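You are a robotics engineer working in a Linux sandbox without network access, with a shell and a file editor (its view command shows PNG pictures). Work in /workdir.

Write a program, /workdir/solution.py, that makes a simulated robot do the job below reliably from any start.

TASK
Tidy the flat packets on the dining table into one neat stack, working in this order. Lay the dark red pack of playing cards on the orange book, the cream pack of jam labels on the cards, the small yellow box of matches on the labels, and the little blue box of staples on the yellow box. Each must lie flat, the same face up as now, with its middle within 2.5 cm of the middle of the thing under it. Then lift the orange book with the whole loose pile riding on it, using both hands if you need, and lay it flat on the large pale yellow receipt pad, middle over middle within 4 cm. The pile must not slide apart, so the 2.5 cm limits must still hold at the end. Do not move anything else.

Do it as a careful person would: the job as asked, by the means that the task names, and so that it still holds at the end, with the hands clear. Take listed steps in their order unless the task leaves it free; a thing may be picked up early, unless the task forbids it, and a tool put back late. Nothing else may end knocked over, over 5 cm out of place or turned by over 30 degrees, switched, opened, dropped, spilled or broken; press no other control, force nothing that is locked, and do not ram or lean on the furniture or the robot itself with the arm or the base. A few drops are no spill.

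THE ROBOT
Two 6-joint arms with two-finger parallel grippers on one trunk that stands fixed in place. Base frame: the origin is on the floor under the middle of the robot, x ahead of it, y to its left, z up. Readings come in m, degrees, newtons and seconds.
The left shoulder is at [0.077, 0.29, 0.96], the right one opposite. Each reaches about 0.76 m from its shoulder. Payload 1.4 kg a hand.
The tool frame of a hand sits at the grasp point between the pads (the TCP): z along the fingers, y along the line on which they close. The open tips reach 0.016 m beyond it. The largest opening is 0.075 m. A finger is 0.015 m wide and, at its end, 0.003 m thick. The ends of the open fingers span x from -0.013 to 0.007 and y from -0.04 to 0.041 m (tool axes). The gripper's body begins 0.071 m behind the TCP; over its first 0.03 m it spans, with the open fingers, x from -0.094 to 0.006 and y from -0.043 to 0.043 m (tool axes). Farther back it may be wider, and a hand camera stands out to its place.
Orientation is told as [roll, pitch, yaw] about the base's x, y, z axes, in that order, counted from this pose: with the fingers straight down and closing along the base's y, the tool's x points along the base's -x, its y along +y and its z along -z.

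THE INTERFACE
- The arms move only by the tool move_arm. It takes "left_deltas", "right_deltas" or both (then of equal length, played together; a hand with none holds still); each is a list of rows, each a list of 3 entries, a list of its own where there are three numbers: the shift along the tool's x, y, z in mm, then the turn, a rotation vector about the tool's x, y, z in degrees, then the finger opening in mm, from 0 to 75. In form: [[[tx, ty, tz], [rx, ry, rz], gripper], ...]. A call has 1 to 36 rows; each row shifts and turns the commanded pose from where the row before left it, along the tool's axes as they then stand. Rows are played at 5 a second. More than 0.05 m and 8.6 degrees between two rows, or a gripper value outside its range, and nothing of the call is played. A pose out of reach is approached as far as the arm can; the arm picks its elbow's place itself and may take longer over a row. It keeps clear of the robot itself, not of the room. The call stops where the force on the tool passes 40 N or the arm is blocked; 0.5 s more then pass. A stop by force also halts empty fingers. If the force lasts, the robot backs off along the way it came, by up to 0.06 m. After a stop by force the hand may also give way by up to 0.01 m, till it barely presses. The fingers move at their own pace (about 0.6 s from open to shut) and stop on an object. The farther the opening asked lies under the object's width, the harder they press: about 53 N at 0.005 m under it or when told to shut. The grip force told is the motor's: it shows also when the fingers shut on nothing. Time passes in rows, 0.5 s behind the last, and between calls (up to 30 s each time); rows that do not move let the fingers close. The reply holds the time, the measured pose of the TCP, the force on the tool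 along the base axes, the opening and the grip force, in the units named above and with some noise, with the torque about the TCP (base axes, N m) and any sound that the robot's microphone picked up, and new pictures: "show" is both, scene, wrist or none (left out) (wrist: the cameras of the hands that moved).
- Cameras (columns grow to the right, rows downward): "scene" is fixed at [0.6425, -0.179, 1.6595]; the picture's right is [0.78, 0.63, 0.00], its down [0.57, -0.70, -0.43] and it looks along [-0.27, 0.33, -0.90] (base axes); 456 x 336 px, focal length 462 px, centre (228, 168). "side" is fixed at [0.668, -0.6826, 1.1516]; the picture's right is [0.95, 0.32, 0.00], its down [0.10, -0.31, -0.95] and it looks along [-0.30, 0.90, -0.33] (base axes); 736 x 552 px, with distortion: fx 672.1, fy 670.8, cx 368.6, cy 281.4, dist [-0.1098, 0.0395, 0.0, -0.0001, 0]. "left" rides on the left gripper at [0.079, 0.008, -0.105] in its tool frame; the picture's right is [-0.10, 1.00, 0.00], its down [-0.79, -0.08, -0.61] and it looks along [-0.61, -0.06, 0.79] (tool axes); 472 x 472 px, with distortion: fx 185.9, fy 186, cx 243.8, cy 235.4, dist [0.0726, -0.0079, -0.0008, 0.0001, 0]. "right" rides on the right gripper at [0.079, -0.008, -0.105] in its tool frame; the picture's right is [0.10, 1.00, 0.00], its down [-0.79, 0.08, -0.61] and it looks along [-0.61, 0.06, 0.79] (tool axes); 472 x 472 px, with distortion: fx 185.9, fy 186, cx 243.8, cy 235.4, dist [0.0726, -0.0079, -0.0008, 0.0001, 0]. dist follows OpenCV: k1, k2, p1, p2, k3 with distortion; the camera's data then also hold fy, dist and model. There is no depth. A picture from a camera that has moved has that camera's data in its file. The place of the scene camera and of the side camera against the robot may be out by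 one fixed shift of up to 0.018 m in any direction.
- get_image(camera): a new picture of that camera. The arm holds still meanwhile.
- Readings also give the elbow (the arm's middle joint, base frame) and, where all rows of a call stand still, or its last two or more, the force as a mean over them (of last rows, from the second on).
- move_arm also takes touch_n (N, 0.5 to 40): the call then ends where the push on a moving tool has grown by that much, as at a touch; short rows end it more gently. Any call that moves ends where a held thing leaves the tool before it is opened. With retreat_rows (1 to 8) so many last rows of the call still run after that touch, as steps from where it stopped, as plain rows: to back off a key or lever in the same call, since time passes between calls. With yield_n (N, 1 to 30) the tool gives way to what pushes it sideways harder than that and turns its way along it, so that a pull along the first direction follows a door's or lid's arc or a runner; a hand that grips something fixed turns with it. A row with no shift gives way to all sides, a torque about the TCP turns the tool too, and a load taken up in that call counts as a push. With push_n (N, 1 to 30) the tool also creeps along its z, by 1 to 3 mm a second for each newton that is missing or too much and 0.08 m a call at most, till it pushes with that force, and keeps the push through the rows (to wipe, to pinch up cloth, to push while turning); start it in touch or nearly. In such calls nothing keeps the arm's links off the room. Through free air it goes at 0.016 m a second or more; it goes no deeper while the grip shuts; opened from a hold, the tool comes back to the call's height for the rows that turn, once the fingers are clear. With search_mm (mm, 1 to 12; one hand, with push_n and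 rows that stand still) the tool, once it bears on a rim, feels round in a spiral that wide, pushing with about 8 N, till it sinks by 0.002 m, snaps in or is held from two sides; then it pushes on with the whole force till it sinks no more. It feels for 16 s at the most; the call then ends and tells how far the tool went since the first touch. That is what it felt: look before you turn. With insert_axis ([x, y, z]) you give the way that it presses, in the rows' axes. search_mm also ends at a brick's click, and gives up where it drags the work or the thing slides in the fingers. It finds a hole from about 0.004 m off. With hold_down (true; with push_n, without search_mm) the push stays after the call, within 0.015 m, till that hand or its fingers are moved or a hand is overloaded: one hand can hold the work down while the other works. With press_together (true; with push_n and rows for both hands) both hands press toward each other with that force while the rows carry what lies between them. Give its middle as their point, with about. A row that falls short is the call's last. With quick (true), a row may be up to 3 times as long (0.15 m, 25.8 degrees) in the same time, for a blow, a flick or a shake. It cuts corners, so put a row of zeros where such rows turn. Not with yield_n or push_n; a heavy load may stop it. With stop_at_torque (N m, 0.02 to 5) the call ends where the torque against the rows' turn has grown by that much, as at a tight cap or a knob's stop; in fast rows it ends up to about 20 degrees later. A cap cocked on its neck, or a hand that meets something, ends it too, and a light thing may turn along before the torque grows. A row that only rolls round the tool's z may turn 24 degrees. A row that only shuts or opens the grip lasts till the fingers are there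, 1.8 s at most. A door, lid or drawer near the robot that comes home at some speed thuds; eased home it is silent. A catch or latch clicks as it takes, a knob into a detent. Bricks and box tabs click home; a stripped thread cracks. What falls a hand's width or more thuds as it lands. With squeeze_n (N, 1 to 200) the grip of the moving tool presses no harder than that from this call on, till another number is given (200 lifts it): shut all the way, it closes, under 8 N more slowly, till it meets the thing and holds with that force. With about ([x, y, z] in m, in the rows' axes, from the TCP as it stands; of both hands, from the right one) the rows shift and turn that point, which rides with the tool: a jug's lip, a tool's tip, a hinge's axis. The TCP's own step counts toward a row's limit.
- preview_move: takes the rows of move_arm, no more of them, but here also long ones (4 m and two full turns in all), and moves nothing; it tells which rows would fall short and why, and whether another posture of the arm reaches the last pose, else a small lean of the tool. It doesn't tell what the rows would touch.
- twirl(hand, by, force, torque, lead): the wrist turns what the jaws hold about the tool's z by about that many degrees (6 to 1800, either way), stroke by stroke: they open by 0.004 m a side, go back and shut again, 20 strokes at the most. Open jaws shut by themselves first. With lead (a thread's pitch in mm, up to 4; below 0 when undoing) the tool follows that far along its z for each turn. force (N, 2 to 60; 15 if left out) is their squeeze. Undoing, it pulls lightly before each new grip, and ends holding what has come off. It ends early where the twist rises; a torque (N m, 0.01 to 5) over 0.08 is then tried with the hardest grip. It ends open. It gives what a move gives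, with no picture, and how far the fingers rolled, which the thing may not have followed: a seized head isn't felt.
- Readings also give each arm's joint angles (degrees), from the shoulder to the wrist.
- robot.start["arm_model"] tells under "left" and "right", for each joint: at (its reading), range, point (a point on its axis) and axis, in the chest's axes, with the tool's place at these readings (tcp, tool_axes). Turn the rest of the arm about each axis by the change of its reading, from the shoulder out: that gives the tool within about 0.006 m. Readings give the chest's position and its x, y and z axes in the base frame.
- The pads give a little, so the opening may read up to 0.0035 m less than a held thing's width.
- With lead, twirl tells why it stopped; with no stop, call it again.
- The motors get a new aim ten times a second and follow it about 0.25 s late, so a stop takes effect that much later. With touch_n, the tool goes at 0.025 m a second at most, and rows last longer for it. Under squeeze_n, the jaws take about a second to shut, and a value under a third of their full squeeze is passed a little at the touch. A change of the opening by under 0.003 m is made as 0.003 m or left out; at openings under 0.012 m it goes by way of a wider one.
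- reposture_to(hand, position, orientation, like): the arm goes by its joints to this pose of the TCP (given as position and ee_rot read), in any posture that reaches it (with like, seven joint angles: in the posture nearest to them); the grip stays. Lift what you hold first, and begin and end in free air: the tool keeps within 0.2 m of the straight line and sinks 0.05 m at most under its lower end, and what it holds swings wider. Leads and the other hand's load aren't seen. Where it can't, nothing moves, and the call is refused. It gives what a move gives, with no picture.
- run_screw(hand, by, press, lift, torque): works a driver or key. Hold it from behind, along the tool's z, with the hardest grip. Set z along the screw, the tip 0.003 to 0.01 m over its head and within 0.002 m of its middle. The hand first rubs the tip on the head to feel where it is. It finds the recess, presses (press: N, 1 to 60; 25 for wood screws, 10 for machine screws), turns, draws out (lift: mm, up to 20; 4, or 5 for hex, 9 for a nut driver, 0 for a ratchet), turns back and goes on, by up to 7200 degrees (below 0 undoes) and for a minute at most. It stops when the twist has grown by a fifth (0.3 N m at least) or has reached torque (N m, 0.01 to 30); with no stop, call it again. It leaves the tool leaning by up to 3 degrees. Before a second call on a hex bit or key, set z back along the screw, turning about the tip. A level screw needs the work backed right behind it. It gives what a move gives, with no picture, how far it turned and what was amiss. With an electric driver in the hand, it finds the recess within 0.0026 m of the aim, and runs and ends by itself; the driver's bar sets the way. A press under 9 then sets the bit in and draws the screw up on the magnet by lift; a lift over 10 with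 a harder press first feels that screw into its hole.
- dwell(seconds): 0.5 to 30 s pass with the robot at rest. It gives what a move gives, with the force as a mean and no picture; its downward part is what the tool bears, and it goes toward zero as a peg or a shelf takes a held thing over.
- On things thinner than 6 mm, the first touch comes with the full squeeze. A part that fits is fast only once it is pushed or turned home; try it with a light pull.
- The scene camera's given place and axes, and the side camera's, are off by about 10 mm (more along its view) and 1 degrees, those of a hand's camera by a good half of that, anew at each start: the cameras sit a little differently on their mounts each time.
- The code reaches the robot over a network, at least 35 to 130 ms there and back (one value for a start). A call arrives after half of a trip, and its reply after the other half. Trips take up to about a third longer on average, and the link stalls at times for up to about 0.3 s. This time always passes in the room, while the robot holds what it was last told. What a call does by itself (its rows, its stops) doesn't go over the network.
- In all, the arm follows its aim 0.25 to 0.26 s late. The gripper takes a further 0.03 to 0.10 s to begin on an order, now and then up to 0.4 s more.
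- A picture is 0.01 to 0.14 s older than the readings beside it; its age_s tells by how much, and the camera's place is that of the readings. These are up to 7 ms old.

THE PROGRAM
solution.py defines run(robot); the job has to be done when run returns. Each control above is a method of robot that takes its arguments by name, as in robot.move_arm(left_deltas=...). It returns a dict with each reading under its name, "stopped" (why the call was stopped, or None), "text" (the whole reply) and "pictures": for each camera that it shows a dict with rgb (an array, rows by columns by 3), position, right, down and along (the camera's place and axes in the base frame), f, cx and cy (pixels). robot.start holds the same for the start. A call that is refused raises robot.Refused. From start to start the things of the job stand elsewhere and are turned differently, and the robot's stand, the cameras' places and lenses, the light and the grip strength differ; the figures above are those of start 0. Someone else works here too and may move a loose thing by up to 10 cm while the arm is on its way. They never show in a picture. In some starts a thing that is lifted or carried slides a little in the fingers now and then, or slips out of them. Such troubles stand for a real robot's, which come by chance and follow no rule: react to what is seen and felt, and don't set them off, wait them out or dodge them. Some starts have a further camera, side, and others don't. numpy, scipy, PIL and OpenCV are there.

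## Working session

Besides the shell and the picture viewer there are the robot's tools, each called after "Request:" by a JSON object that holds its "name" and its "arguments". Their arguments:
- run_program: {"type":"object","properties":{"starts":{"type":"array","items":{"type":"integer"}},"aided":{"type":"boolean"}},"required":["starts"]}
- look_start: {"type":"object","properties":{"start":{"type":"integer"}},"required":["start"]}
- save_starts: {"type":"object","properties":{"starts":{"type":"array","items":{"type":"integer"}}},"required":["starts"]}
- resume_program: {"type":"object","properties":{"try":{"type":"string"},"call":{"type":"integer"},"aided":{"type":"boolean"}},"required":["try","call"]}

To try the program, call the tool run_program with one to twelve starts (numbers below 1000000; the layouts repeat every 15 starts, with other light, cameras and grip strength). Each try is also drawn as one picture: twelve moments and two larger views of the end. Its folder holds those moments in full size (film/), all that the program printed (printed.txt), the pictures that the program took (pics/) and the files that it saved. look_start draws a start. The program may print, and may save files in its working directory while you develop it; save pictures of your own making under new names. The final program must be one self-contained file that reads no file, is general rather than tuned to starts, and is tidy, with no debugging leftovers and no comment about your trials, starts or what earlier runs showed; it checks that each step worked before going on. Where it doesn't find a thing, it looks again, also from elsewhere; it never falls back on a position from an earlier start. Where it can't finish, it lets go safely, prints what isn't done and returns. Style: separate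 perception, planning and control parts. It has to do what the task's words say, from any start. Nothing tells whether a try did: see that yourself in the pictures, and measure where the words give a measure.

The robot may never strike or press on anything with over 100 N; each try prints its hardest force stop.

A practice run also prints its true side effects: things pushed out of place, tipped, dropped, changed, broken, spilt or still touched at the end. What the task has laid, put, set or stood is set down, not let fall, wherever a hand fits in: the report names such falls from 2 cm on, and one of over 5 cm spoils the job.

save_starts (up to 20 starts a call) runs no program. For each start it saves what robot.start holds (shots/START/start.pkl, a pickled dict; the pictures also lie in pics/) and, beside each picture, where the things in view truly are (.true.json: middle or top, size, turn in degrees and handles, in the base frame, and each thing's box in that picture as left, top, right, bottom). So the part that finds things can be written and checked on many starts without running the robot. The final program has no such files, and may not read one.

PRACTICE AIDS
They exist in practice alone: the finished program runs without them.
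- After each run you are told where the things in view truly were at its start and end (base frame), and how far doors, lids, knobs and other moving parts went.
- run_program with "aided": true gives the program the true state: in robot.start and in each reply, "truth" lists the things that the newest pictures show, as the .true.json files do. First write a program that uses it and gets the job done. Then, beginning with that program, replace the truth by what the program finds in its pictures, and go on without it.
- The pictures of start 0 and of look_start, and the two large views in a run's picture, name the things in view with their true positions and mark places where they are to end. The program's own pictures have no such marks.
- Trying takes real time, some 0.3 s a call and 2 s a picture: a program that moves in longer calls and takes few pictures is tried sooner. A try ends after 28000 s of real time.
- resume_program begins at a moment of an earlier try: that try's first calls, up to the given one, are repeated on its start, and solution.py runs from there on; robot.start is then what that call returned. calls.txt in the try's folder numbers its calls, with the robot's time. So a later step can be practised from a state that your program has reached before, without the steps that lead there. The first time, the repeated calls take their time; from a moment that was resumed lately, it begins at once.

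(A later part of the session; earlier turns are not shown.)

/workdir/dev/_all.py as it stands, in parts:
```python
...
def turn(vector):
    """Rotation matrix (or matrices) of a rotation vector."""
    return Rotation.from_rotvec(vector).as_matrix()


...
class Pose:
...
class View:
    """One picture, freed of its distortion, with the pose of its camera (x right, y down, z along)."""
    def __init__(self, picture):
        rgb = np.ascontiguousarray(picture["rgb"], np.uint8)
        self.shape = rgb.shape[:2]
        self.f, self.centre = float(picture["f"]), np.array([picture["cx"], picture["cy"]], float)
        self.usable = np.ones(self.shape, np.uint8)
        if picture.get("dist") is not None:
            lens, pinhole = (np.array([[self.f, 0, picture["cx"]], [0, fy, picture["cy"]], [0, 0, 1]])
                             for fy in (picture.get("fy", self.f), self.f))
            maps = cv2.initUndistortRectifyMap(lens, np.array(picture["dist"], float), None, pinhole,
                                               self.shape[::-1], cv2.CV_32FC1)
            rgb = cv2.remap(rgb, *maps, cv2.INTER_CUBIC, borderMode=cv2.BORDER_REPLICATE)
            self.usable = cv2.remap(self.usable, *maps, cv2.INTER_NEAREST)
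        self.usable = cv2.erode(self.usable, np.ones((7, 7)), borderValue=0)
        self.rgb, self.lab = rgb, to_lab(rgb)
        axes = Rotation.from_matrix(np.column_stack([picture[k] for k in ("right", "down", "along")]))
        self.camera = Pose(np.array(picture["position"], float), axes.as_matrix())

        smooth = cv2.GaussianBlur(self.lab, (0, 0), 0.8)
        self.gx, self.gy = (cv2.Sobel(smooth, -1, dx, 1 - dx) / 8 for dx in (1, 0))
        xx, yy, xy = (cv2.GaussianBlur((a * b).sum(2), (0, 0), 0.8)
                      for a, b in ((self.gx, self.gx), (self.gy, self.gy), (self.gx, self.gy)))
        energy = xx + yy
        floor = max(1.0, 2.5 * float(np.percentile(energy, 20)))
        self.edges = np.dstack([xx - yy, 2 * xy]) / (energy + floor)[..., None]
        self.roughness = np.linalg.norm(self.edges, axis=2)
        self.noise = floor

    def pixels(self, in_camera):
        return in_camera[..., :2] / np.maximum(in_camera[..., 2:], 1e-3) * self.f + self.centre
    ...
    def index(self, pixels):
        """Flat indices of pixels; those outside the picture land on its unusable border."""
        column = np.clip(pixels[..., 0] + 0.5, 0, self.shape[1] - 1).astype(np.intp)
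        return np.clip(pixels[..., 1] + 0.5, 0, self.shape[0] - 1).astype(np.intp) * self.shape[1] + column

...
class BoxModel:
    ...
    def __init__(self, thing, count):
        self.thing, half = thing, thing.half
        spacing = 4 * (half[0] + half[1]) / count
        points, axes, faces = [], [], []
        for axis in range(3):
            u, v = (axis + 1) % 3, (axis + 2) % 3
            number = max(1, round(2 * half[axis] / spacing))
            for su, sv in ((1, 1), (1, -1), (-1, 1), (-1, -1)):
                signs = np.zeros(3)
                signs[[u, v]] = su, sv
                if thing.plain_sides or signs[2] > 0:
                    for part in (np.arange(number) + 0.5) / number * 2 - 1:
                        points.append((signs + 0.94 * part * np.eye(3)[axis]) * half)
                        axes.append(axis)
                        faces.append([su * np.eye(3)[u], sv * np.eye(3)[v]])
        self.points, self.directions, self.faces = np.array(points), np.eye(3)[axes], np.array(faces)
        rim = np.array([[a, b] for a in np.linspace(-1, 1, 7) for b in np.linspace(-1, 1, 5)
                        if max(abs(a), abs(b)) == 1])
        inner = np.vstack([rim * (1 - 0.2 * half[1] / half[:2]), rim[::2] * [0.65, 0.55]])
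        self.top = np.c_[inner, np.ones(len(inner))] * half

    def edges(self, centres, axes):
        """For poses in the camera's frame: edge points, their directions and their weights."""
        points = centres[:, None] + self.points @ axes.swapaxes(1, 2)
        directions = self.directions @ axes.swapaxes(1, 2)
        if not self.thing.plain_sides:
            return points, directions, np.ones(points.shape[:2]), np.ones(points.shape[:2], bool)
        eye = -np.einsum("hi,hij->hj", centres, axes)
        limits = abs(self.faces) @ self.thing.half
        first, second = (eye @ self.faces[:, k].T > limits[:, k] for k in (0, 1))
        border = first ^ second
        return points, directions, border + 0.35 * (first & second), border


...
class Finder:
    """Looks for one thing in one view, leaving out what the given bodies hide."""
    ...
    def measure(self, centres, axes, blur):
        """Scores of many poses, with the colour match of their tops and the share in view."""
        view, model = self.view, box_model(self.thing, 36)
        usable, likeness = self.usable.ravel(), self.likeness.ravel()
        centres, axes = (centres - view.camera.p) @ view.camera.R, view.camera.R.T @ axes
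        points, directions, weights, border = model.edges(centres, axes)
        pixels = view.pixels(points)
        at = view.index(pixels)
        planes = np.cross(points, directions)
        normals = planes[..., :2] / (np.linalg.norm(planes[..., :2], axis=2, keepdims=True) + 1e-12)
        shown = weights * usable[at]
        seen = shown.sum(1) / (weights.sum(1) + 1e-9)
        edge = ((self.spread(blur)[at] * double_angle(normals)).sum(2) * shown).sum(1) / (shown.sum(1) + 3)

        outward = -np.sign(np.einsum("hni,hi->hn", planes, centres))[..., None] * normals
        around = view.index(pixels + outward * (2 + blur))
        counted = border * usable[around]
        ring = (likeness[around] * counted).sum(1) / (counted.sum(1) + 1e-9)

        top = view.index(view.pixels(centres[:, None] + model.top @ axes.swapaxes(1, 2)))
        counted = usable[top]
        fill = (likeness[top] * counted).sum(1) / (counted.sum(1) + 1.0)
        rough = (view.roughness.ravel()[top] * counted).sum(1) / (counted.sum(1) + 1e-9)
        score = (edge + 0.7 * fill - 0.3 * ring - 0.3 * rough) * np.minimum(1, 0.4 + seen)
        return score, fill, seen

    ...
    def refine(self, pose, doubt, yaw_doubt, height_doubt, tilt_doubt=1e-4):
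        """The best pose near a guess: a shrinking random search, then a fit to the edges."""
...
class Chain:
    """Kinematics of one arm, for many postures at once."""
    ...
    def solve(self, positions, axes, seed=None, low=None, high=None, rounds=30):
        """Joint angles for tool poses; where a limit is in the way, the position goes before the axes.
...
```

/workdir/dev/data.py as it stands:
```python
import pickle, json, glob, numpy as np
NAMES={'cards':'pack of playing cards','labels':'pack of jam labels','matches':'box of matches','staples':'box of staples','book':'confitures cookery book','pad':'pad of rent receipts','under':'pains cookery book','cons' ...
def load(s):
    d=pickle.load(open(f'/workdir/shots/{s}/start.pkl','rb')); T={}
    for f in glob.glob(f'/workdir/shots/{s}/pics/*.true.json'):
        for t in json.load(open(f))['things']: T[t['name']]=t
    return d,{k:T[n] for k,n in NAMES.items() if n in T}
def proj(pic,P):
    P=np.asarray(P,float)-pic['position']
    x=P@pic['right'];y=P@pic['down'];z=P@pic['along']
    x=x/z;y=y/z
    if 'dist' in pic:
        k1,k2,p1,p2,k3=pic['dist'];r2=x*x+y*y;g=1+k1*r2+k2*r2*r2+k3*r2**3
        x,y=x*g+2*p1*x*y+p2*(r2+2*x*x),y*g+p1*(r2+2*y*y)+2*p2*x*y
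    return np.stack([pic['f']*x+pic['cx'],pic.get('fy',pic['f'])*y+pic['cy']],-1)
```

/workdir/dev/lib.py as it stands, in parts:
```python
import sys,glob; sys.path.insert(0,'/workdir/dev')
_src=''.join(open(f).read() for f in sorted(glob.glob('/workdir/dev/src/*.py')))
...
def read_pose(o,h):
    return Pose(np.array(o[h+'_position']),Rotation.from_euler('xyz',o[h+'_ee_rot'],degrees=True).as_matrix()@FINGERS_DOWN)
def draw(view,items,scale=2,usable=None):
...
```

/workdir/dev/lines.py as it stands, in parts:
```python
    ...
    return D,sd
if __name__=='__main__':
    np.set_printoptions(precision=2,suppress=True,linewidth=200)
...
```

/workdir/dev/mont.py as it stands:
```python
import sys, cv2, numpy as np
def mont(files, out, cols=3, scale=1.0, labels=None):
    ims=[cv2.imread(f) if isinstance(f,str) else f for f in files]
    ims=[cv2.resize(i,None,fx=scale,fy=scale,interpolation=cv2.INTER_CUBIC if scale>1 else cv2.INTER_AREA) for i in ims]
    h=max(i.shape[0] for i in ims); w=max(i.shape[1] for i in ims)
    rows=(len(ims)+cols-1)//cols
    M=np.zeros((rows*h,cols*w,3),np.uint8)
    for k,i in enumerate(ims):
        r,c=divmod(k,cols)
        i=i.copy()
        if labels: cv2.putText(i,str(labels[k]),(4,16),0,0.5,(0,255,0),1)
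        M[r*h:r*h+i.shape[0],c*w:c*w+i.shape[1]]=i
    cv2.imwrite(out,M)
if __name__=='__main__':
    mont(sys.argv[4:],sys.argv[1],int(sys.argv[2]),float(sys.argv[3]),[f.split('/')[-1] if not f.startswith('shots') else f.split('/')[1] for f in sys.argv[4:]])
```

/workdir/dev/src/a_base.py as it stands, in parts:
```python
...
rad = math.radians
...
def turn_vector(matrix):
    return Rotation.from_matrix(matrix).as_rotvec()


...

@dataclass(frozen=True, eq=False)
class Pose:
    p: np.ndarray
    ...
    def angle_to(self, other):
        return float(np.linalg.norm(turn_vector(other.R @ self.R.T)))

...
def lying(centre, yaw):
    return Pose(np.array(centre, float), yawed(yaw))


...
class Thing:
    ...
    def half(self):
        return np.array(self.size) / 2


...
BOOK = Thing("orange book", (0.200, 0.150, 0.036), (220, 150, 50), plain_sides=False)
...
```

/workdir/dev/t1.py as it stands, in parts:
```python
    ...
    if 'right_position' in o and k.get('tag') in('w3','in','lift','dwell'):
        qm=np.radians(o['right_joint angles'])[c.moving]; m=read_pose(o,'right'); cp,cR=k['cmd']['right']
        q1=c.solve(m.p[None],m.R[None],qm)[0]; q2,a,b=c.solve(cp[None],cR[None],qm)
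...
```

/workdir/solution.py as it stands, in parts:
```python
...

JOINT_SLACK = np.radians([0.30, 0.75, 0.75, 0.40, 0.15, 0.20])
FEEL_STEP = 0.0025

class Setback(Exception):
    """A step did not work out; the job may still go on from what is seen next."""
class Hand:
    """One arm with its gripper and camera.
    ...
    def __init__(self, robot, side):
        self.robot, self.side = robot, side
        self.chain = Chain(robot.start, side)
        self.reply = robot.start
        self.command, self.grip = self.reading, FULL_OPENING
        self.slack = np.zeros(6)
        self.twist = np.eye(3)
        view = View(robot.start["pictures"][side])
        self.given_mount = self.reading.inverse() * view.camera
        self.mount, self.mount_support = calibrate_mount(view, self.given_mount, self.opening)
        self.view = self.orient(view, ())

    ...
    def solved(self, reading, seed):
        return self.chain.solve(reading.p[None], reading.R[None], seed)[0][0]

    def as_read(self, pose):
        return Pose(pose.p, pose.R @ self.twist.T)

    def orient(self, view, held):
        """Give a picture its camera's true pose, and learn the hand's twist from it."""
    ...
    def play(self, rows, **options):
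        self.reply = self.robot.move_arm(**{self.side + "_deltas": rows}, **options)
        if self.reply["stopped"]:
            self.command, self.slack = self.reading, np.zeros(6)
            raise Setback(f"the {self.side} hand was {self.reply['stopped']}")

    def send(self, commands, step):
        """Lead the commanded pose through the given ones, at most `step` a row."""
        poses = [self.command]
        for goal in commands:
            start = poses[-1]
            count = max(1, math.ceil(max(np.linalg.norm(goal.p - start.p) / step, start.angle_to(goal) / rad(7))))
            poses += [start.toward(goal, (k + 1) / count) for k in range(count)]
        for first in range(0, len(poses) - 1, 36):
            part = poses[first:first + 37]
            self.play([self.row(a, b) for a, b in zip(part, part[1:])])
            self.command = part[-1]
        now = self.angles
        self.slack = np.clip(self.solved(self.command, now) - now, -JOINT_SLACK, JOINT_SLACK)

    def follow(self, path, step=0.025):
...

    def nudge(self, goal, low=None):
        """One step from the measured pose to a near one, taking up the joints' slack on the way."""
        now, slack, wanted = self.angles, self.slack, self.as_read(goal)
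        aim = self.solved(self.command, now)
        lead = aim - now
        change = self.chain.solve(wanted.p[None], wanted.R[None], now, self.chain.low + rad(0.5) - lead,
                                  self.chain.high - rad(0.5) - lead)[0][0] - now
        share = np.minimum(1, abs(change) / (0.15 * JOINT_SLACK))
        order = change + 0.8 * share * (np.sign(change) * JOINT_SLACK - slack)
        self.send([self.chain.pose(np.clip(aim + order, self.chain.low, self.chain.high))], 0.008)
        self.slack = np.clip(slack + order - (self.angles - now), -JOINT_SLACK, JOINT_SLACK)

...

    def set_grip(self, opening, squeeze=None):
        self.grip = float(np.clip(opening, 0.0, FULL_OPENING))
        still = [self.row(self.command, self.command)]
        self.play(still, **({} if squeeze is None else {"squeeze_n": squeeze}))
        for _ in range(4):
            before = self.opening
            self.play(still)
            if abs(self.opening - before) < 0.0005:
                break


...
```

Request:
{"name": "run_program", "arguments": {"starts": [0,1], "aided": true}}

```text
start 0: the program ran to its end; ended at 83 s after 90 calls; force stops 0; side effects: none; picture: runs/006_start0/film.png
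truly, at the start (base frame, m): pack of playing cards middle [0.426, 0.174, 0.758], turned 180.0 degrees; confitures cookery book middle [0.57, -0.04, 0.808], turned 90.0 degrees; pack of jam labels middle [0.386, -0.152, 0.754], turned -128.0 degrees; box of matches middle [0.387, 0.074, 0.76], turned -95.0 degrees; box of staples middle [0.406, -0.01, 0.757], turned -61.0 degrees; pad of rent receipts middle [0.64, 0.18, 0.829], turned 180.0 degrees; pains cookery book middle [0.57, -0.01, 0.77], turned 90.0 degrees; conserves cookery book middle [0.64, 0.18, 0.803], turned 92.0 degrees; red display book cover middle [0.63, 0.206, 0.782], turned to -0.0 degrees (shut 0.0, open 170.0); red display book middle [0.63, 0.198, 0.765], turned -90.0 degrees; black lead middle [0.578, -0.328, 0.752]
truly, at the end (base frame, m): pack of playing cards middle [0.426, 0.174, 0.758], turned 180.0 degrees; confitures cookery book middle [0.57, -0.04, 0.808], turned 169.0 degrees; pack of jam labels middle [0.386, -0.152, 0.754], turned -128.0 degrees; box of matches middle [0.387, 0.074, 0.76], turned -95.0 degrees; box of staples middle [0.406, -0.01, 0.757], turned -61.0 degrees; pad of rent receipts middle [0.64, 0.18, 0.829], turned 180.0 degrees; pains cookery book middle [0.57, -0.01, 0.77], turned 90.0 degrees; conserves cookery book middle [0.64, 0.18, 0.803], turned 92.0 degrees; red display book cover middle [0.63, 0.206, 0.782], turned to -0.0 degrees (shut 0.0, open 170.0); red display book middle [0.63, 0.198, 0.765], turned -90.0 degrees; black lead middle [0.578, -0.328, 0.752]; laptop lid middle [0.618, -0.449, 0.776], turned to -0.0 degrees (shut 0.0, open 130.0); black laptop middle [0.618, -0.455, 0.76], turned -3.0 degrees
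truly, parts that move: red display book cover turns from 0 (shut) to 170 (open) degrees: -0 at the start, -0 to -0 on the way, -0 at the end; laptop lid turns from 0 (shut) to 130 (open) degrees: -0 at the start, -0 to -0 on the way, -0 at the end
 2.  72.  82. -66.  19.  93.] [5.1, -0.2, -0.5] 0.0194
OVER 0.02 thickness 0.0123 dip -0.22740783039421705
look [ 0.5751 -0.1024  0.8631] twist [ 0.25 -0.38 -2.35] lead [ 0.09  0.44  0.2  -0.26  0.32 -0.39] q [  3.  70.  83. -64.  20.  93.] [-2.7, -0.8, 3.1] 0.0197
settle 0.0013390090307004129
touch [ 0.5755 -0.1005  0.8521] twist [ 0.25 -0.38 -2.35] lead [ 0.08  0.16  1.23  1.03 -0.   -0.68] q [  3.  73.  81. -65.  21.  94.] [8.0, -1.0, -3.2] 0.0192
OVER 0.03 thickness 0.0165 dip -0.34837632592162826
look [ 0.5764 -0.093   0.8672] twist [ 0.3  -0.33 -2.36] lead [ 0.09  0.59 -0.45  0.81  0.29 -0.84] q [  4.  70.  82. -64.  21.  94.] [-4.0, -1.5, 2.4] 0.0197
settle 0.0009486917158320969
touch [ 0.5787 -0.0912  0.8559] twist [ 0.3  -0.33 -2.36] lead [ 0.1   0.42  0.02  0.78 -0.05 -0.58] q [  4.  72.  80. -64.  22.  94.] [-4.0, -0.4, 2.8] 0.0194
OVER 0.04 thickness 0.0202 dip -0.29190898996388737
look [ 0.5817 -0.082   0.8725] twist [ 0.26 -0.44 -2.28] lead [-0.05  0.71  0.36 -0.81  0.31 -0.38] q [  5.  70.  80. -61.  22.  93.] [-5.1, -0.6, 3.7] 0.0197
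settle 0.0009291439578442383
touch [ 0.5805 -0.0835  0.861 ] twist [ 0.26 -0.44 -2.28] lead [-0.16 -0.79  0.75  0.64 -0.33 -0.44] q [  5.  71.  80. -63.  23.  93.] [4.0, 0.9, -5.5] 0.0194
OVER 0.05 thickness 0.0253 dip -0.12890146180081333
look [ 0.5823 -0.0737  0.8727] twist [ 0.4  -0.4  -2.36] lead [ 0.05  0.74 -0.66  0.    0.2  -0.19] q [  6.  70.  80. -60.  23.  93.] [-3.5, -0.9, 3.1] 0.0197
settle 0.0006588404460636358
touch [ 0.5841 -0.0729  0.8646] twist [ 0.4  -0.4  -2.36] lead [-0.06  0.65  0.51  0.48  0.2  -0.48] q [  6.  72.  78. -61.  23.  93.] [0.4, -0.4, 1.1] 0.0194
OVER 0.06 thickness 0.0289 dip -0.09550476437371015
look [ 0.588  -0.0632  0.8781] twist [ 0.28 -0.37 -2.32] lead [-0.03  0.63  0.12 -0.52 -0.04 -0.14] q [  7.  70.  78. -59.  25.  93.] [-4.8, -0.5, 2.9] 0.0197
settle 0.0008824490046058947
touch [ 0.5872 -0.0643  0.8668] twist [ 0.28 -0.37 -2.32] lead [-0.18  0.58  0.71  0.23 -0.17 -0.47] q [  7.  72.  77. -60.  25.  93.] [3.5, 0.6, 1.1] 0.0192
OVER 0.07 thickness 0.0312 dip -0.31895289343509453
look [ 0.5899 -0.055   0.8826] twist [ 0.26 -0.38 -2.42] lead [ 0.1   0.93 -0.44 -0.    0.11 -0.03] q [  8.  70.  77. -58.  26.  93.] [-3.1, -0.7, 2.0] 0.0197
settle 0.003627899603830007
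touch [ 0.59   -0.0543  0.8666] twist [ 0.26 -0.38 -2.42] lead [-0.12  1.19  0.58  0.48  0.05 -0.08] q [  8.  73.  75. -59.  26.  93.] [1.9, 0.5, 1.7] 0.0194
OVER 0.08 thickness 0.0309 dip -0.33657799352960566

start 1: the program ran to its end; ended at 85 s after 85 calls; force stops 0; side effects: none; picture: runs/006_start1/film.png
truly, at the start (base frame, m): pack of playing cards middle [0.36, 0.282, 0.758], turned 180.0 degrees; confitures cookery book middle [0.57, -0.09, 0.808], turned 90.0 degrees; pack of jam labels middle [0.446, -0.195, 0.754], turned -170.0 degrees; box of matches middle [0.417, 0.092, 0.76], turned -180.0 degrees; box of staples middle [0.399, -0.001, 0.757], turned -138.0 degrees; pad of rent receipts middle [0.64, 0.13, 0.829], turned 180.0 degrees; pains cookery book middle [0.57, -0.06, 0.77], turned 90.0 degrees; conserves cookery book middle [0.64, 0.13, 0.803], turned 92.0 degrees; red display book cover middle [0.63, 0.156, 0.782], turned to -0.0 degrees (shut 0.0, open 170.0); red display book middle [0.63, 0.148, 0.765], turned -90.0 degrees; black lead middle [0.578, -0.378, 0.752]
truly, at the end (base frame, m): pack of playing cards middle [0.36, 0.282, 0.758], turned 180.0 degrees; confitures cookery book middle [0.57, -0.09, 0.808], turned 90.0 degrees; pack of jam labels middle [0.446, -0.195, 0.754], turned -170.0 degrees; box of matches middle [0.417, 0.092, 0.76], turned -180.0 degrees; box of staples middle [0.399, -0.001, 0.757], turned -138.0 degrees; pad of rent receipts middle [0.64, 0.13, 0.829], turned 180.0 degrees; pains cookery book middle [0.57, -0.06, 0.77], turned 90.0 degrees; conserves cookery book middle [0.64, 0.13, 0.803], turned 92.0 degrees; red display book cover middle [0.63, 0.156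, 0.782], turned to -0.0 degrees (shut 0.0, open 170.0); red display book middle [0.63, 0.148, 0.765], turned -90.0 degrees; black lead middle [0.578, -0.378, 0.752]; laptop lid middle [0.618, -0.499, 0.776], turned to -0.0 degrees (shut 0.0, open 130.0); black laptop middle [0.618, -0.505, 0.76], turned -3.0 degrees; black phone middle [0.95, -0.355, 0.755], turned -175.0 degrees
truly, parts that move: red display book cover turns from 0 (shut) to 170 (open) degrees: -0 at the start, -0 to -0 on the way, -0 at the end; laptop lid turns from 0 (shut) to 130 (open) degrees: -0 at the start, -0 to -0 on the way, -0 at the end
2] lead [ 0.01  0.47  0.89  1.35 -0.07 -0.64] q [ -4.  71.  84. -64.  14.  86.] [6.1, -0.9, -1.2] 0.0197
OVER 0.02 thickness 0.0141 dip -0.3059910159940964
look [ 0.5751 -0.1531  0.8668] twist [0.14 0.2  3.39] lead [ 0.16  1.1   0.02 -0.74  0.5   0.22] q [ -3.  68.  84. -61.  15.  85.] [-3.8, -0.7, 2.7] 0.02
settle 0.000370513233652551
touch [ 0.575  -0.152   0.8529] twist [0.14 0.2  3.39] lead [ 0.04  1.09 -0.35  1.48 -0.32 -0.76] q [ -3.  71.  83. -65.  16.  87.] [-3.7, 0.0, 3.8] 0.0197
OVER 0.03 thickness 0.0171 dip -0.05635833016874302
look [ 0.5774 -0.1431  0.869 ] twist [0.14 0.22 3.25] lead [ 0.1   1.   -0.56  0.47  0.03 -0.25] q [ -2.  68.  84. -63.  17.  87.] [-3.9, 0.6, 3.5] 0.02
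settle 0.0008287973726238125
touch [ 0.5789 -0.1415  0.8582] twist [0.14 0.22 3.25] lead [ 0.17 -0.47  0.09 -0.06 -0.22  0.12] q [ -1.  70.  82. -63.  17.  87.] [-0.1, 0.0, -2.0] 0.0197
OVER 0.04 thickness 0.0223 dip 0.049434746451765106
look [ 0.58   -0.1348  0.8731] twist [0.36 0.27 3.28] lead [ 0.24  0.96 -0.57  0.79  0.28 -0.88] q [ -1.  68.  83. -63.  17.  88.] [-3.9, -1.1, 2.0] 0.02
settle 0.00039117556001011484
touch [ 0.5812 -0.1322  0.862 ] twist [0.36 0.27 3.28] lead [ 0.24  0.61 -0.32  1.18  0.23 -1.2 ] q [ -0.  71.  81. -64.  18.  88.] [-2.4, -1.6, 1.9] 0.0197
OVER 0.05 thickness 0.0262 dip -0.33047041585292214
look [ 0.5831 -0.1253  0.8739] twist [0.62 0.38 3.4 ] lead [ 0.24  0.66 -0.38  0.49  0.34 -0.2 ] q [  0.  69.  82. -62.  18.  88.] [-3.1, -0.8, 2.1] 0.02
settle 0.0009205014833620586
touch [ 0.5848 -0.1233  0.8656] twist [0.62 0.38 3.4 ] lead [ 0.21  0.24  1.02  1.44 -0.5  -0.51] q [  1.  71.  81. -64.  19.  88.] [6.9, -0.8, 0.4] 0.0197
OVER 0.06 thickness 0.0298 dip -0.2621579510718965
look [ 0.5857 -0.1161  0.8778] twist [0.65 0.32 3.17] lead [ 0.28  0.77 -0.5   0.27  0.48 -0.42] q [  1.  69.  81. -62.  20.  89.] [-4.5, -0.9, 2.2] 0.02
settle 0.0011423808100995416
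touch [ 0.5852 -0.1128  0.869 ] twist [0.65 0.32 3.17] lead [ 0.12  0.47  0.76  1.12 -0.6  -0.45] q [  2.  70.  80. -62.  19.  89.] [-1.8, -0.4, 2.6] 0.02
OVER 0.07 thickness 0.033 dip 0.057169592566511516
look [ 0.5895 -0.1063  0.8805] twist [0.77 0.38 3.3 ] lead [ 0.24  0.71 -0.32 -0.24  0.38 -0.02] q [  2.  69.  79. -60.  21.  89.] [-5.0, -1.1, 2.8] 0.02
settle 0.0005755235997265919
touch [ 0.5925 -0.1052  0.8711] twist [0.77 0.38 3.3 ] lead [-0.08  0.63 -0.16  0.57 -0.26 -0.2 ] q [  3.  71.  78. -62.  21.  89.] [5.2, 0.4, -1.2] 0.0197
OVER 0.08 thickness 0.0353 dip -0.21905423251770442
```

```bash
cd /workdir; grep OVER runs/006_start*/printed.txt; cd dev; python3 - <<'E'
from lib import *
import pickle
for s in (0,1):
    rec=pickle.load(open(f'../runs/006_start{s}/rec.pkl','rb'))
    print([round(o['right_position'][2]*1000,1) for n,k,o in rec[:45] if 'right_position' in o])
E
```

```text
runs/006_start0/printed.txt:OVER 0.008 thickness 0.0105 dip -0.32303709618864546
runs/006_start0/printed.txt:OVER 0.02 thickness 0.0123 dip -0.22740783039421705
runs/006_start0/printed.txt:OVER 0.03 thickness 0.0165 dip -0.34837632592162826
runs/006_start0/printed.txt:OVER 0.04 thickness 0.0202 dip -0.29190898996388737
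runs/006_start0/printed.txt:OVER 0.05 thickness 0.0253 dip -0.12890146180081333
runs/006_start0/printed.txt:OVER 0.06 thickness 0.0289 dip -0.09550476437371015
runs/006_start0/printed.txt:OVER 0.07 thickness 0.0312 dip -0.31895289343509453
runs/006_start0/printed.txt:OVER 0.08 thickness 0.0309 dip -0.33657799352960566
runs/006_start1/printed.txt:OVER 0.008 thickness 0.0114 dip -0.16760400892950683
runs/006_start1/printed.txt:OVER 0.02 thickness 0.0141 dip -0.3059910159940964
runs/006_start1/printed.txt:OVER 0.03 thickness 0.0171 dip -0.05635833016874302
runs/006_start1/printed.txt:OVER 0.04 thickness 0.0223 dip 0.049434746451765106
runs/006_start1/printed.txt:OVER 0.05 thickness 0.0262 dip -0.33047041585292214
runs/006_start1/printed.txt:OVER 0.06 thickness 0.0298 dip -0.2621579510718965
runs/006_start1/printed.txt:OVER 0.07 thickness 0.033 dip 0.057169592566511516
runs/006_start1/printed.txt:OVER 0.08 thickness 0.0353 dip -0.21905423251770442
[967.3, 890.9, 890.6, 890.6, 852.9, 853.0, 850.1, 846.3, 846.3, 849.1, 846.3, 845.7, 845.2, 846.2, 870.2, 859.7, 859.8, 850.6, 850.1, 851.0, 850.4, 852.0, 848.5, 848.2, 848.1, 848.0, 871.2, 863.0, 863.1, 855.9, 854.4, 855.2, 853.4, 854.8, 854.7, 851.7, 851.7, 851.6, 852.1, 875.7, 868.9, 867.2, 857.3, 857.9, 855.7]
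[996.2, 892.2, 890.9, 890.9, 855.5, 855.4, 849.1, 847.5, 848.4, 848.3, 848.2, 848.0, 847.0, 846.8, 846.6, 847.1, 869.9, 860.6, 860.7, 850.5, 851.0, 850.8, 851.1, 851.8, 849.6, 849.7, 849.4, 850.0, 873.1, 866.8, 866.8, 852.9, 855.4, 854.3, 853.4, 852.4, 851.8, 851.9, 852.9, 875.2, 869.0, 869.0, 856.9, 858.0, 858.2]
```

View /workdir/runs/006_start0/film.png

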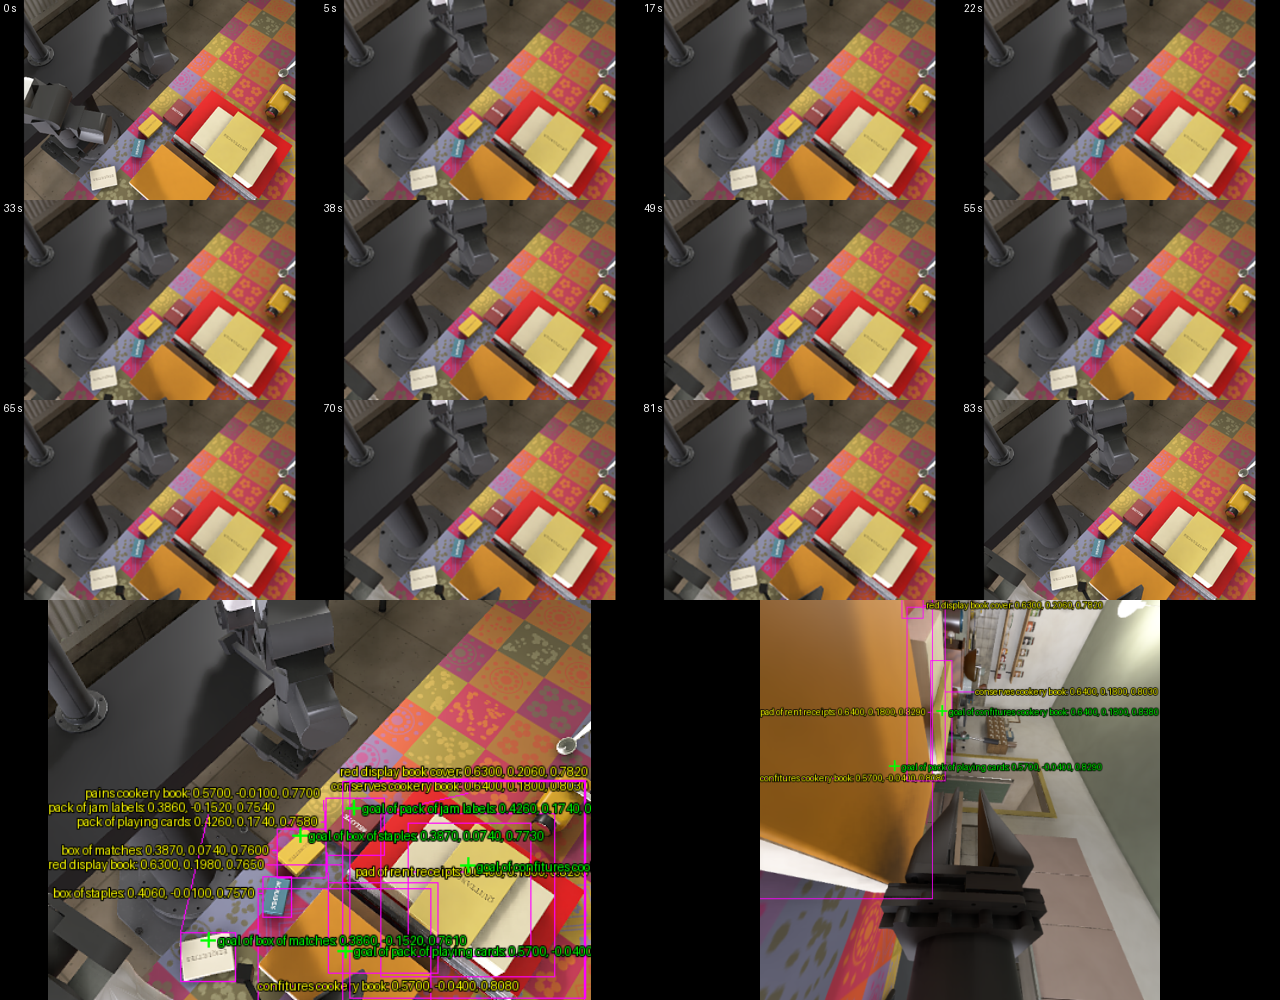

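```bash
cd /workdir/dev; cat > joints.py <<'E'
from lib import *
import pickle,sys
def replay(path,side):
    rec=pickle.load(open(path,'rb')); st=rec[0][2]; c=Chain(st,side); cmd=read_pose(st,side); out=[]
    for n,k,o in rec[1:]:
        if side+'_deltas' not in k: continue
        for t,r,g in k[side+'_deltas']: cmd=cmd*Pose(np.array(t)/1000,turn(np.radians(r)))
        if o['stopped']: cmd=read_pose(o,side)
        qm=np.radians(o[side+'_joint angles'])[c.moving]; m=read_pose(o,side)
        q=c.solve(m.p[None],m.R[None],qm)[0][0]; qc=c.solve(cmd.p[None],cmd.R[None],qm)[0][0]
        out.append((np.degrees(q),np.degrees(qc),np.degrees(qm),m.p,cmd.p))
    return [np.array(x) for x in zip(*out)]
if __name__=='__main__':
    import matplotlib; matplotlib.use('Agg'); import matplotlib.pyplot as plt
    fig,ax=plt.subplots(len(sys.argv)-1,6,figsize=(18,3.2*(len(sys.argv)-1)),squeeze=False)
    for a,p in zip(ax,sys.argv[1:]):
        q,qc,qm,P,Pc=replay(p,'right')
        for j in range(6):
            a[j].scatter(np.clip(np.diff(q[:,j]),-1.5,1.5),(qc-q)[1:,j],c=np.clip(np.diff(qc[:,j]),-1,1),s=9,cmap='coolwarm',vmin=-1,vmax=1); a[j].grid(); a[j].set_ylim(-1.8,1.8)
    plt.tight_layout(); plt.savefig('m.png',dpi=90)
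E
python3 joints.py ../runs/006_start0/rec.pkl ../runs/006_start1/rec.pkl; python3 - <<'E'
import sys; sys.path.insert(0,'/workdir/dev')
from joints import *
q,qc,qm,P,Pc=replay('../runs/006_start0/rec.pkl','right')
for i in range(4,40): print(i,(qc[i]-qc[i-1]).round(2),(q[i]-q[i-1]).round(2),(qc[i]-q[i]).round(2),((P[i]-P[i-1])*1000).round(1))
E
```

```text
4 [-0. -0. -0.  0.  0. -0.] [-0.   -0.   -0.03  0.03 -0.   -0.  ] [-0.46  0.16  0.05  0.23 -0.54 -0.27] [0.1 0.  0.1]
5 [-0.48 -0.83 -0.84  3.5  -1.09 -3.8 ] [-0.68 -0.1  -0.8   2.93 -1.35 -3.41] [-0.27 -0.57  0.01  0.79 -0.28 -0.66] [ 1.2 -5.7 -2.9]
6 [ 0.52 -0.02  1.19  0.46  0.29 -0.39] [ 0.23  0.07  0.62  0.27  0.12 -0.31] [ 0.02 -0.66  0.58  0.98 -0.1  -0.74] [-2.6  2.  -3.8]
7 [-0.32 -0.12 -0.43  0.18  0.14 -0.08] [-0.18 -0.09  0.02  0.38 -0.09 -0.1 ] [-0.11 -0.69  0.13  0.78  0.13 -0.71] [ 0.4 -1.6  0. ]
8 [ 0.35  0.1  -0.45 -0.68  0.23  0.28] [ 0.25  0.17 -0.59 -0.85  0.07  0.71] [-0.01 -0.77  0.27  0.95  0.29 -1.15] [1.1 2.2 2.8]
9 [-0.46 -0.16  0.93  0.68  0.16 -0.68] [-0.28 -0.29  0.54  1.33  0.3  -1.4 ] [-0.2  -0.64  0.66  0.3   0.15 -0.43] [ 0.5 -2.5 -2.8]
10 [ 0.44  1.77 -1.44 -1.01 -0.27  0.72] [ 0.18  0.23 -0.13 -0.41 -0.12  0.29] [ 0.07  0.9  -0.64 -0.31 -0.   -0.  ] [-0.9  1.6 -0.6]
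11 [-0.01  0.55 -0.32 -0.53 -0.03  0.41] [-0.04  0.78 -0.69 -1.69 -0.22  1.11] [ 0.1   0.66 -0.27  0.85  0.19 -0.71] [ 0.2 -0.3 -0.5]
12 [-0.44 -2.32  1.75  1.54  0.3  -1.13] [-0.15 -0.43  0.46  0.3   0.24 -0.42] [-0.18 -1.23  1.02  2.09  0.25 -1.42] [ 0.5 -1.4  1. ]
13 [ 0.18 -4.1   1.75  0.46 -0.25  1.42] [ 0.19 -4.69  2.98  2.34 -0.01  0.  ] [-0.19 -0.63 -0.21  0.21  0.01 -0.  ] [-2.3  1.7 24. ]
14 [ 1.49  3.96 -3.07  0.11  1.25 -0.27] [ 1.2   2.6  -2.84  0.25  1.1  -0.01] [ 0.09  0.72 -0.43  0.07  0.16 -0.26] [  4.7  10.6 -10.5]
15 [-0.  0. -0. -0. -0.  0.] [-0.   -0.02  0.01  0.01 -0.    0.  ] [ 0.09  0.74 -0.44  0.06  0.16 -0.26] [0.  0.  0.1]
16 [ 0.26  1.78 -1.38 -1.23  0.03  0.68] [ 0.29  1.94 -1.15 -1.37  0.3   0.65] [ 0.06  0.59 -0.68  0.2  -0.1  -0.22] [ 0.2  2.5 -9.2]
17 [-0.49 -1.23  0.22  0.65 -0.29 -0.3 ] [-0.28 -0.1  -0.07  0.75 -0.09 -0.65] [-0.14 -0.54 -0.38  0.1  -0.3   0.13] [ 1.1 -2.5 -0.5]
18 [ 0.44 -0.18  0.8  -0.64 -0.17  0.37] [ 0.31  0.06  0.03 -0.69 -0.18  0.66] [-0.01 -0.78  0.38  0.15 -0.3  -0.16] [-1.8  2.8  0.9]
19 [-0.45 -0.13  0.21  0.63  0.04 -0.36] [-0.25  0.07 -0.13  0.35 -0.15  0.02] [-0.22 -0.99  0.73  0.42 -0.11 -0.55] [ 0.7 -2.2 -0.6]
20 [ 0.26  1.55 -1.31 -0.78  0.24 -0.32] [ 0.2   0.02 -0.36 -0.25  0.1  -0.24] [-0.15  0.54 -0.22 -0.1   0.03 -0.63] [0.8 1.8 1.6]
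21 [-0.29  0.04  1.18  0.65  0.05 -0.07] [-0.11  0.13  0.49 -0.02  0.18 -0.37] [-0.33  0.45  0.47  0.56 -0.09 -0.33] [-1.  -1.1 -3.5]
22 [-0.06  0.61 -1.43 -0.07 -0.26  0.37] [-0.11  0.32 -0.44 -0.18 -0.1   0.38] [-0.28  0.75 -0.53  0.67 -0.26 -0.34] [ 0.9 -0.9 -0.3]
23 [ 0.49  0.28 -0.16  0.15 -0.03 -0.32] [ 0.24  0.29 -0.48 -0.12 -0.26  0.2 ] [-0.03  0.74 -0.2   0.93 -0.03 -0.86] [-0.5  2.2 -0.1]
24 [-0.43 -0.9   1.59 -0.07  0.3  -0.05] [-0.23 -0.01  0.06 -0.04  0.07 -0.01] [-0.23 -0.14  1.33  0.9   0.2  -0.91] [ 0.8 -2.1 -0.1]
25 [ 0.23 -5.15  1.45  1.61 -0.2   0.91] [ 0.19 -4.29  2.33  2.56  0.08 -0.07] [-0.19 -1.    0.45 -0.06 -0.08  0.07] [-0.4  1.7 23.2]
26 [ 1.1   3.5  -2.42 -0.37  1.23 -0.32] [ 0.81  2.09 -2.18 -0.18  0.81  0.14] [ 0.1   0.42  0.21 -0.25  0.33 -0.39] [ 3.4  7.3 -8.2]
27 [0. 0. 0. 0. 0. 0.] [ 0.01 -0.02  0.01  0.01  0.01 -0.  ] [ 0.09  0.43  0.2  -0.26  0.32 -0.39] [0.  0.1 0.1]
28 [ 0.25  1.52 -1.04 -0.95  0.31 -0.18] [ 0.23  1.35 -0.78 -0.86  0.14 -0.14] [ 0.11  0.6  -0.06 -0.36  0.49 -0.44] [-0.3  2.1 -7.2]
29 [-0.48 -1.07  1.15  0.19  0.17 -0.04] [-0.21 -0.1   0.63 -0.22  0.48  0.01] [-0.16 -0.37  0.46  0.05  0.17 -0.5 ] [ 0.3 -2.1 -1.5]
30 [ 0.43  0.01 -1.1   0.5  -0.31 -0.05] [ 0.23 -0.09 -0.25  0.62 -0.08 -0.16] [ 0.05 -0.27 -0.39 -0.06 -0.07 -0.4 ] [0.  2.1 0.8]
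31 [-0.44  0.74  1.04 -0.67 -0.24  0.34] [-0.29  0.09  0.41 -0.5   0.01  0.  ] [-0.1   0.38  0.25 -0.23 -0.31 -0.06] [-0.5 -2.7 -1.8]
32 [ 0.45 -0.01 -1.06  0.6  -0.24  0.1 ] [ 0.28  0.02 -0.35  0.04 -0.22  0.17] [ 0.07  0.35 -0.46  0.33 -0.34 -0.13] [-0.5  2.6  1.4]
33 [-0.45  0.7  -0.37 -0.7  -0.03 -0.33] [-0.22  0.22 -0.25 -0.54 -0.11 -0.16] [-0.16  0.82 -0.58  0.18 -0.26 -0.3 ] [ 0.8 -1.9 -0.1]
34 [0.43 0.17 0.95 0.6  0.26 0.29] [ 0.21  0.27 -0.12  0.7   0.1  -0.  ] [ 0.06  0.72  0.49  0.07 -0.1  -0.01] [-0.5  1.9 -3. ]
35 [-0.44  0.51 -0.98 -0.88 -0.21  0.09] [-0.25  0.12  0.08 -0.77 -0.04  0.23] [-0.12  1.11 -0.58 -0.04 -0.27 -0.16] [ 0.2 -2.3  0. ]
36 [ 0.44  0.31 -0.31  0.61  0.21 -0.34] [ 0.25  0.77 -1.47  0.09 -0.54  0.48] [ 0.07  0.66  0.58  0.49  0.48 -0.98] [ 0.9  2.5 -0.1]
37 [-0.01 -0.83  1.3   0.27  0.    0.26] [-0.02 -0.33  0.65 -0.28  0.48 -0.04] [ 0.08  0.16  1.23  1.03 -0.   -0.68] [ 0.  -0.3  0.5]
38 [-0.08 -5.4   1.5   1.49  0.    0.68] [-0.01 -4.39  2.71  1.96 -0.02  0.23] [ 0.01 -0.85  0.02  0.55  0.02 -0.23] [-1.2 -0.2 23.6]
39 [ 0.93  3.39 -2.22 -0.15  1.13 -0.61] [ 0.85  1.64 -1.6  -0.26  0.85 -0.1 ] [ 0.09  0.9  -0.6   0.66  0.29 -0.74] [ 2.1  7.7 -6.8]Traceback (most recent call last):
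  File "/workdir/dev/joints.py", line 14, in <module>
    import matplotlib; matplotlib.use('Agg'); import matplotlib.pyplot as plt
    ^^^^^^^^^^^^^^^^^
ModuleNotFoundError: No module named 'matplotlib'
```

```bash
cd /workdir/dev; python3 - <<'E'
s=open('src/b_perception.py').read()
s=s.replace('''                if thing.plain_sides or signs[2] > 0:
                    for part in (np.arange(number) + 0.5) / number * 2 - 1:
                        points.append((signs + 0.94 * part * np.eye(3)[axis]) * half)
                        axes.append(axis)
                        faces.append([su * np.eye(3)[u], sv * np.eye(3)[v]])
        self.points, self.directions, self.faces = np.array(points), np.eye(3)[axes], np.array(faces)
''','''                for part in (np.arange(number) + 0.5) / number * 2 - 1:
                    points.append((signs + 0.94 * part * np.eye(3)[axis]) * half)
                    axes.append(axis)
                    faces.append([su * np.eye(3)[u], sv * np.eye(3)[v]])
        self.points, self.directions, self.faces = np.array(points), np.eye(3)[axes], np.array(faces)
        self.on_top = self.faces[..., 2].max(1) > 0
''')
s=s.replace('''        if not self.thing.plain_sides:
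            return points, directions, np.ones(points.shape[:2]), np.ones(points.shape[:2], bool)
''','')
s=s.replace('''        return points, directions, border + 0.35 * (first & second), border
''','''        if self.thing.plain_sides:
            return points, directions, border + 0.35 * (first & second), border
        return points, directions, (first | second) * np.where(self.on_top, 1.0, 0.35), border
''')
s=s.replace('''        counted = usable[top]
''','''        counted = usable[top] * (np.einsum("hi,hi->h", centres, axes[..., 2]) < -1.5 * self.thing.half[2])[:, None]
''')
s=s.replace('''        self.noise = floor
''','''        self.noise = floor
        self.bodies = []
''')
open('src/b_perception.py','w').write(s)
s=open('src/e_hand.py').read()
s=s.replace('JOINT_SLACK = np.radians([0.30, 0.75, 0.75, 0.40, 0.15, 0.20])\n','')
s=s.replace('        self.slack = np.zeros(6)\n','').replace('self.command, self.slack = self.reading, np.zeros(6)','self.command = self.reading')
s=s.replace('''        now = self.angles
        self.slack = np.clip(self.solved(self.command, now) - now, -JOINT_SLACK, JOINT_SLACK)
''','')
a=s.index('    def nudge'); b=s.index('    def set_grip')
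s=s[:a]+'''    def nudge(self, goal):
        """Shift the command by what the measured pose lacks of a near goal; small errors are let be."""
        pose, now, chain = self.pose, self.angles, self.chain
        swing = shrunk(turn_vector(goal.R @ pose.R.T), rad(0.6))
        wanted = self.as_read(Pose(goal.p, turn(swing) @ pose.R))
        lead = self.solved(self.command, now) - now
        low, high = chain.low + rad(0.5) - lead, chain.high - rad(0.5) - lead
        self.send([chain.pose(chain.solve(wanted.p[None], wanted.R[None], now, low, high)[0][0] + lead)], 0.008)

    def settle(self, goal, within=0.002, tries=4):
        for _ in range(tries):
            if np.linalg.norm(goal.p - self.pose.p) < within and goal.angle_to(self.pose) < rad(1.5):
                break
            self.nudge(goal)

    def feel(self, goal, way, early, late):
        """Creep along `way` toward `goal` until something stops the hand, at most `late` beyond it.

        Returns whether it was stopped. A stop more than `early` before the goal is a setback.
        """
        stalls = []
        while (gone := (self.pose.p - goal.p) @ way) < late - 0.4 * FEEL_STEP:
            before, step = self.command, FEEL_STEP * (1.6 if gone < -early - 0.004 else 1.0)
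            aside = goal.p + gone * way - self.pose.p
            self.nudge(Pose(self.pose.p + shrunk(aside, 0.0004) + step * way, goal.R))
            stalled = (self.pose.p - goal.p) @ way - gone < 0.3 * step
            stalls = stalls + [before] if stalled else []
            if len(stalls) >= (2 if gone > -early else 4):
                self.send([stalls[0]], 0.008)
                if gone <= -early:
                    raise Setback(f"the {self.side} hand met something {-1000 * gone:.0f} mm early")
                return True
        return False

'''+s[b:]
open('src/e_hand.py','w').write(s)
s=open('src/a_base.py').read()
s=s.replace('''@dataclass(frozen=True, eq=False)
class Pose''','''def shrunk(vector, by):
    length = np.linalg.norm(vector)
    return vector * max(0.0, length - by) / (length + 1e-12)


@dataclass(frozen=True, eq=False)
class Pose''')
open('src/a_base.py','w').write(s)
E
cat > t2.py <<'E'
from lib import *
import pickle
ims=[]
for s in (0,1):
    rec=pickle.load(open(f'../runs/006_start{s}/rec.pkl','rb'))
    class R: start=rec[0][2]
    h=Hand(R,'right'); b=np.array([0.57,[-0.04,-0.09][s],0.808])
    for n,k,o in rec[1:]:
        if 'right' in (o.get('pictures') or {}):
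            h.reply=o; v=h.orient(View(o['pictures']['right']),())
            S=Finder(v,BOOK,v.bodies).refine(lying(b,0),0.004,rad(1),0.005)
            print(s,h.pose.p,(S.pose.p-b)*1000,math.degrees(S.pose.yaw),S.score,S.support,S.seen)
            ims.append(draw(v,[(BOOK,S.pose,(0,255,0))],1))
mont(ims[::3],'m.png',3)
E
python3 t2.py
```

```text
0 [ 0.568 -0.119  0.853] [-2.349  0.562  1.621] -0.4799040454753328 0.7753125061091879 0.4760770583556727 0.6430180180035359
0 [ 0.571 -0.112  0.86 ] [-4.72   0.552  4.362] -0.09315347549647227 0.764055737910078 0.8842103434018495 0.5596846846720793
0 [ 0.575 -0.102  0.863] [1.788 0.366 4.454] -0.11543105224284839 0.8099353527649887 0.8347038174087521 0.6126126125988152
0 [ 0.576 -0.093  0.867] [-2.67  -6.211  4.949] 0.17713994419898457 0.8617717113013438 0.8146334350138728 0.5213963963846533
0 [ 0.582 -0.082  0.873] [-1.834 -1.968  5.146] 0.6926767119557057 0.9513325923865792 0.7723651647744051 0.5135135135019481
0 [ 0.582 -0.074  0.873] [-4.335 -4.505  5.297] 0.09706319478053346 0.9944163814880054 0.9017978218038742 0.5135135135019481
0 [ 0.588 -0.063  0.878] [-5.771 -3.9    5.838] -0.004718010952507773 1.038874164834746 0.9151908505416796 0.4987775061002745
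0 [ 0.59  -0.055  0.883] [-4.764 -3.332  5.829] -0.1103657838487182 1.0548303678254172 0.9159756701147058 0.4498777506002476
1 [ 0.568 -0.171  0.855] [14.166  3.979  3.973] -0.15070765106083525 0.6901684797508096 0.39638071213652804 0.5833333333201953
1 [ 0.57  -0.163  0.861] [4.065 3.382 6.847] -0.04062807949668778 0.779161618661916 0.557990911709507 0.5067567567453435
1 [ 0.575 -0.153  0.867] [-11.405   1.765   7.326] 0.005337820570237509 0.886024503363985 0.9542219069316841 0.5330073349502934
1 [ 0.577 -0.143  0.869] [14.062  4.137  3.967] 0.30790421765040066 0.8346809790051929 0.5098107678953289 0.5292792792673587
1 [ 0.58  -0.135  0.873] [-15.588   1.259   8.474] -0.12754672035983058 1.0529234104341645 0.9454800510250557 0.5244498777377887
1 [ 0.583 -0.125  0.874] [-19.373  -1.785   9.441] -0.08906058194567418 0.9031007084987848 0.8582627923995478 0.46699266502525705
1 [ 0.586 -0.116  0.878] [-15.428   0.673   9.117] 0.03268306034824513 0.9387731579347203 0.7495188150706869 0.4584352078127523
1 [ 0.59  -0.106  0.88 ] [-18.844   0.47    9.686] 0.16896652727363512 0.932419760102432 0.8756809761676531 0.392420537887716
```

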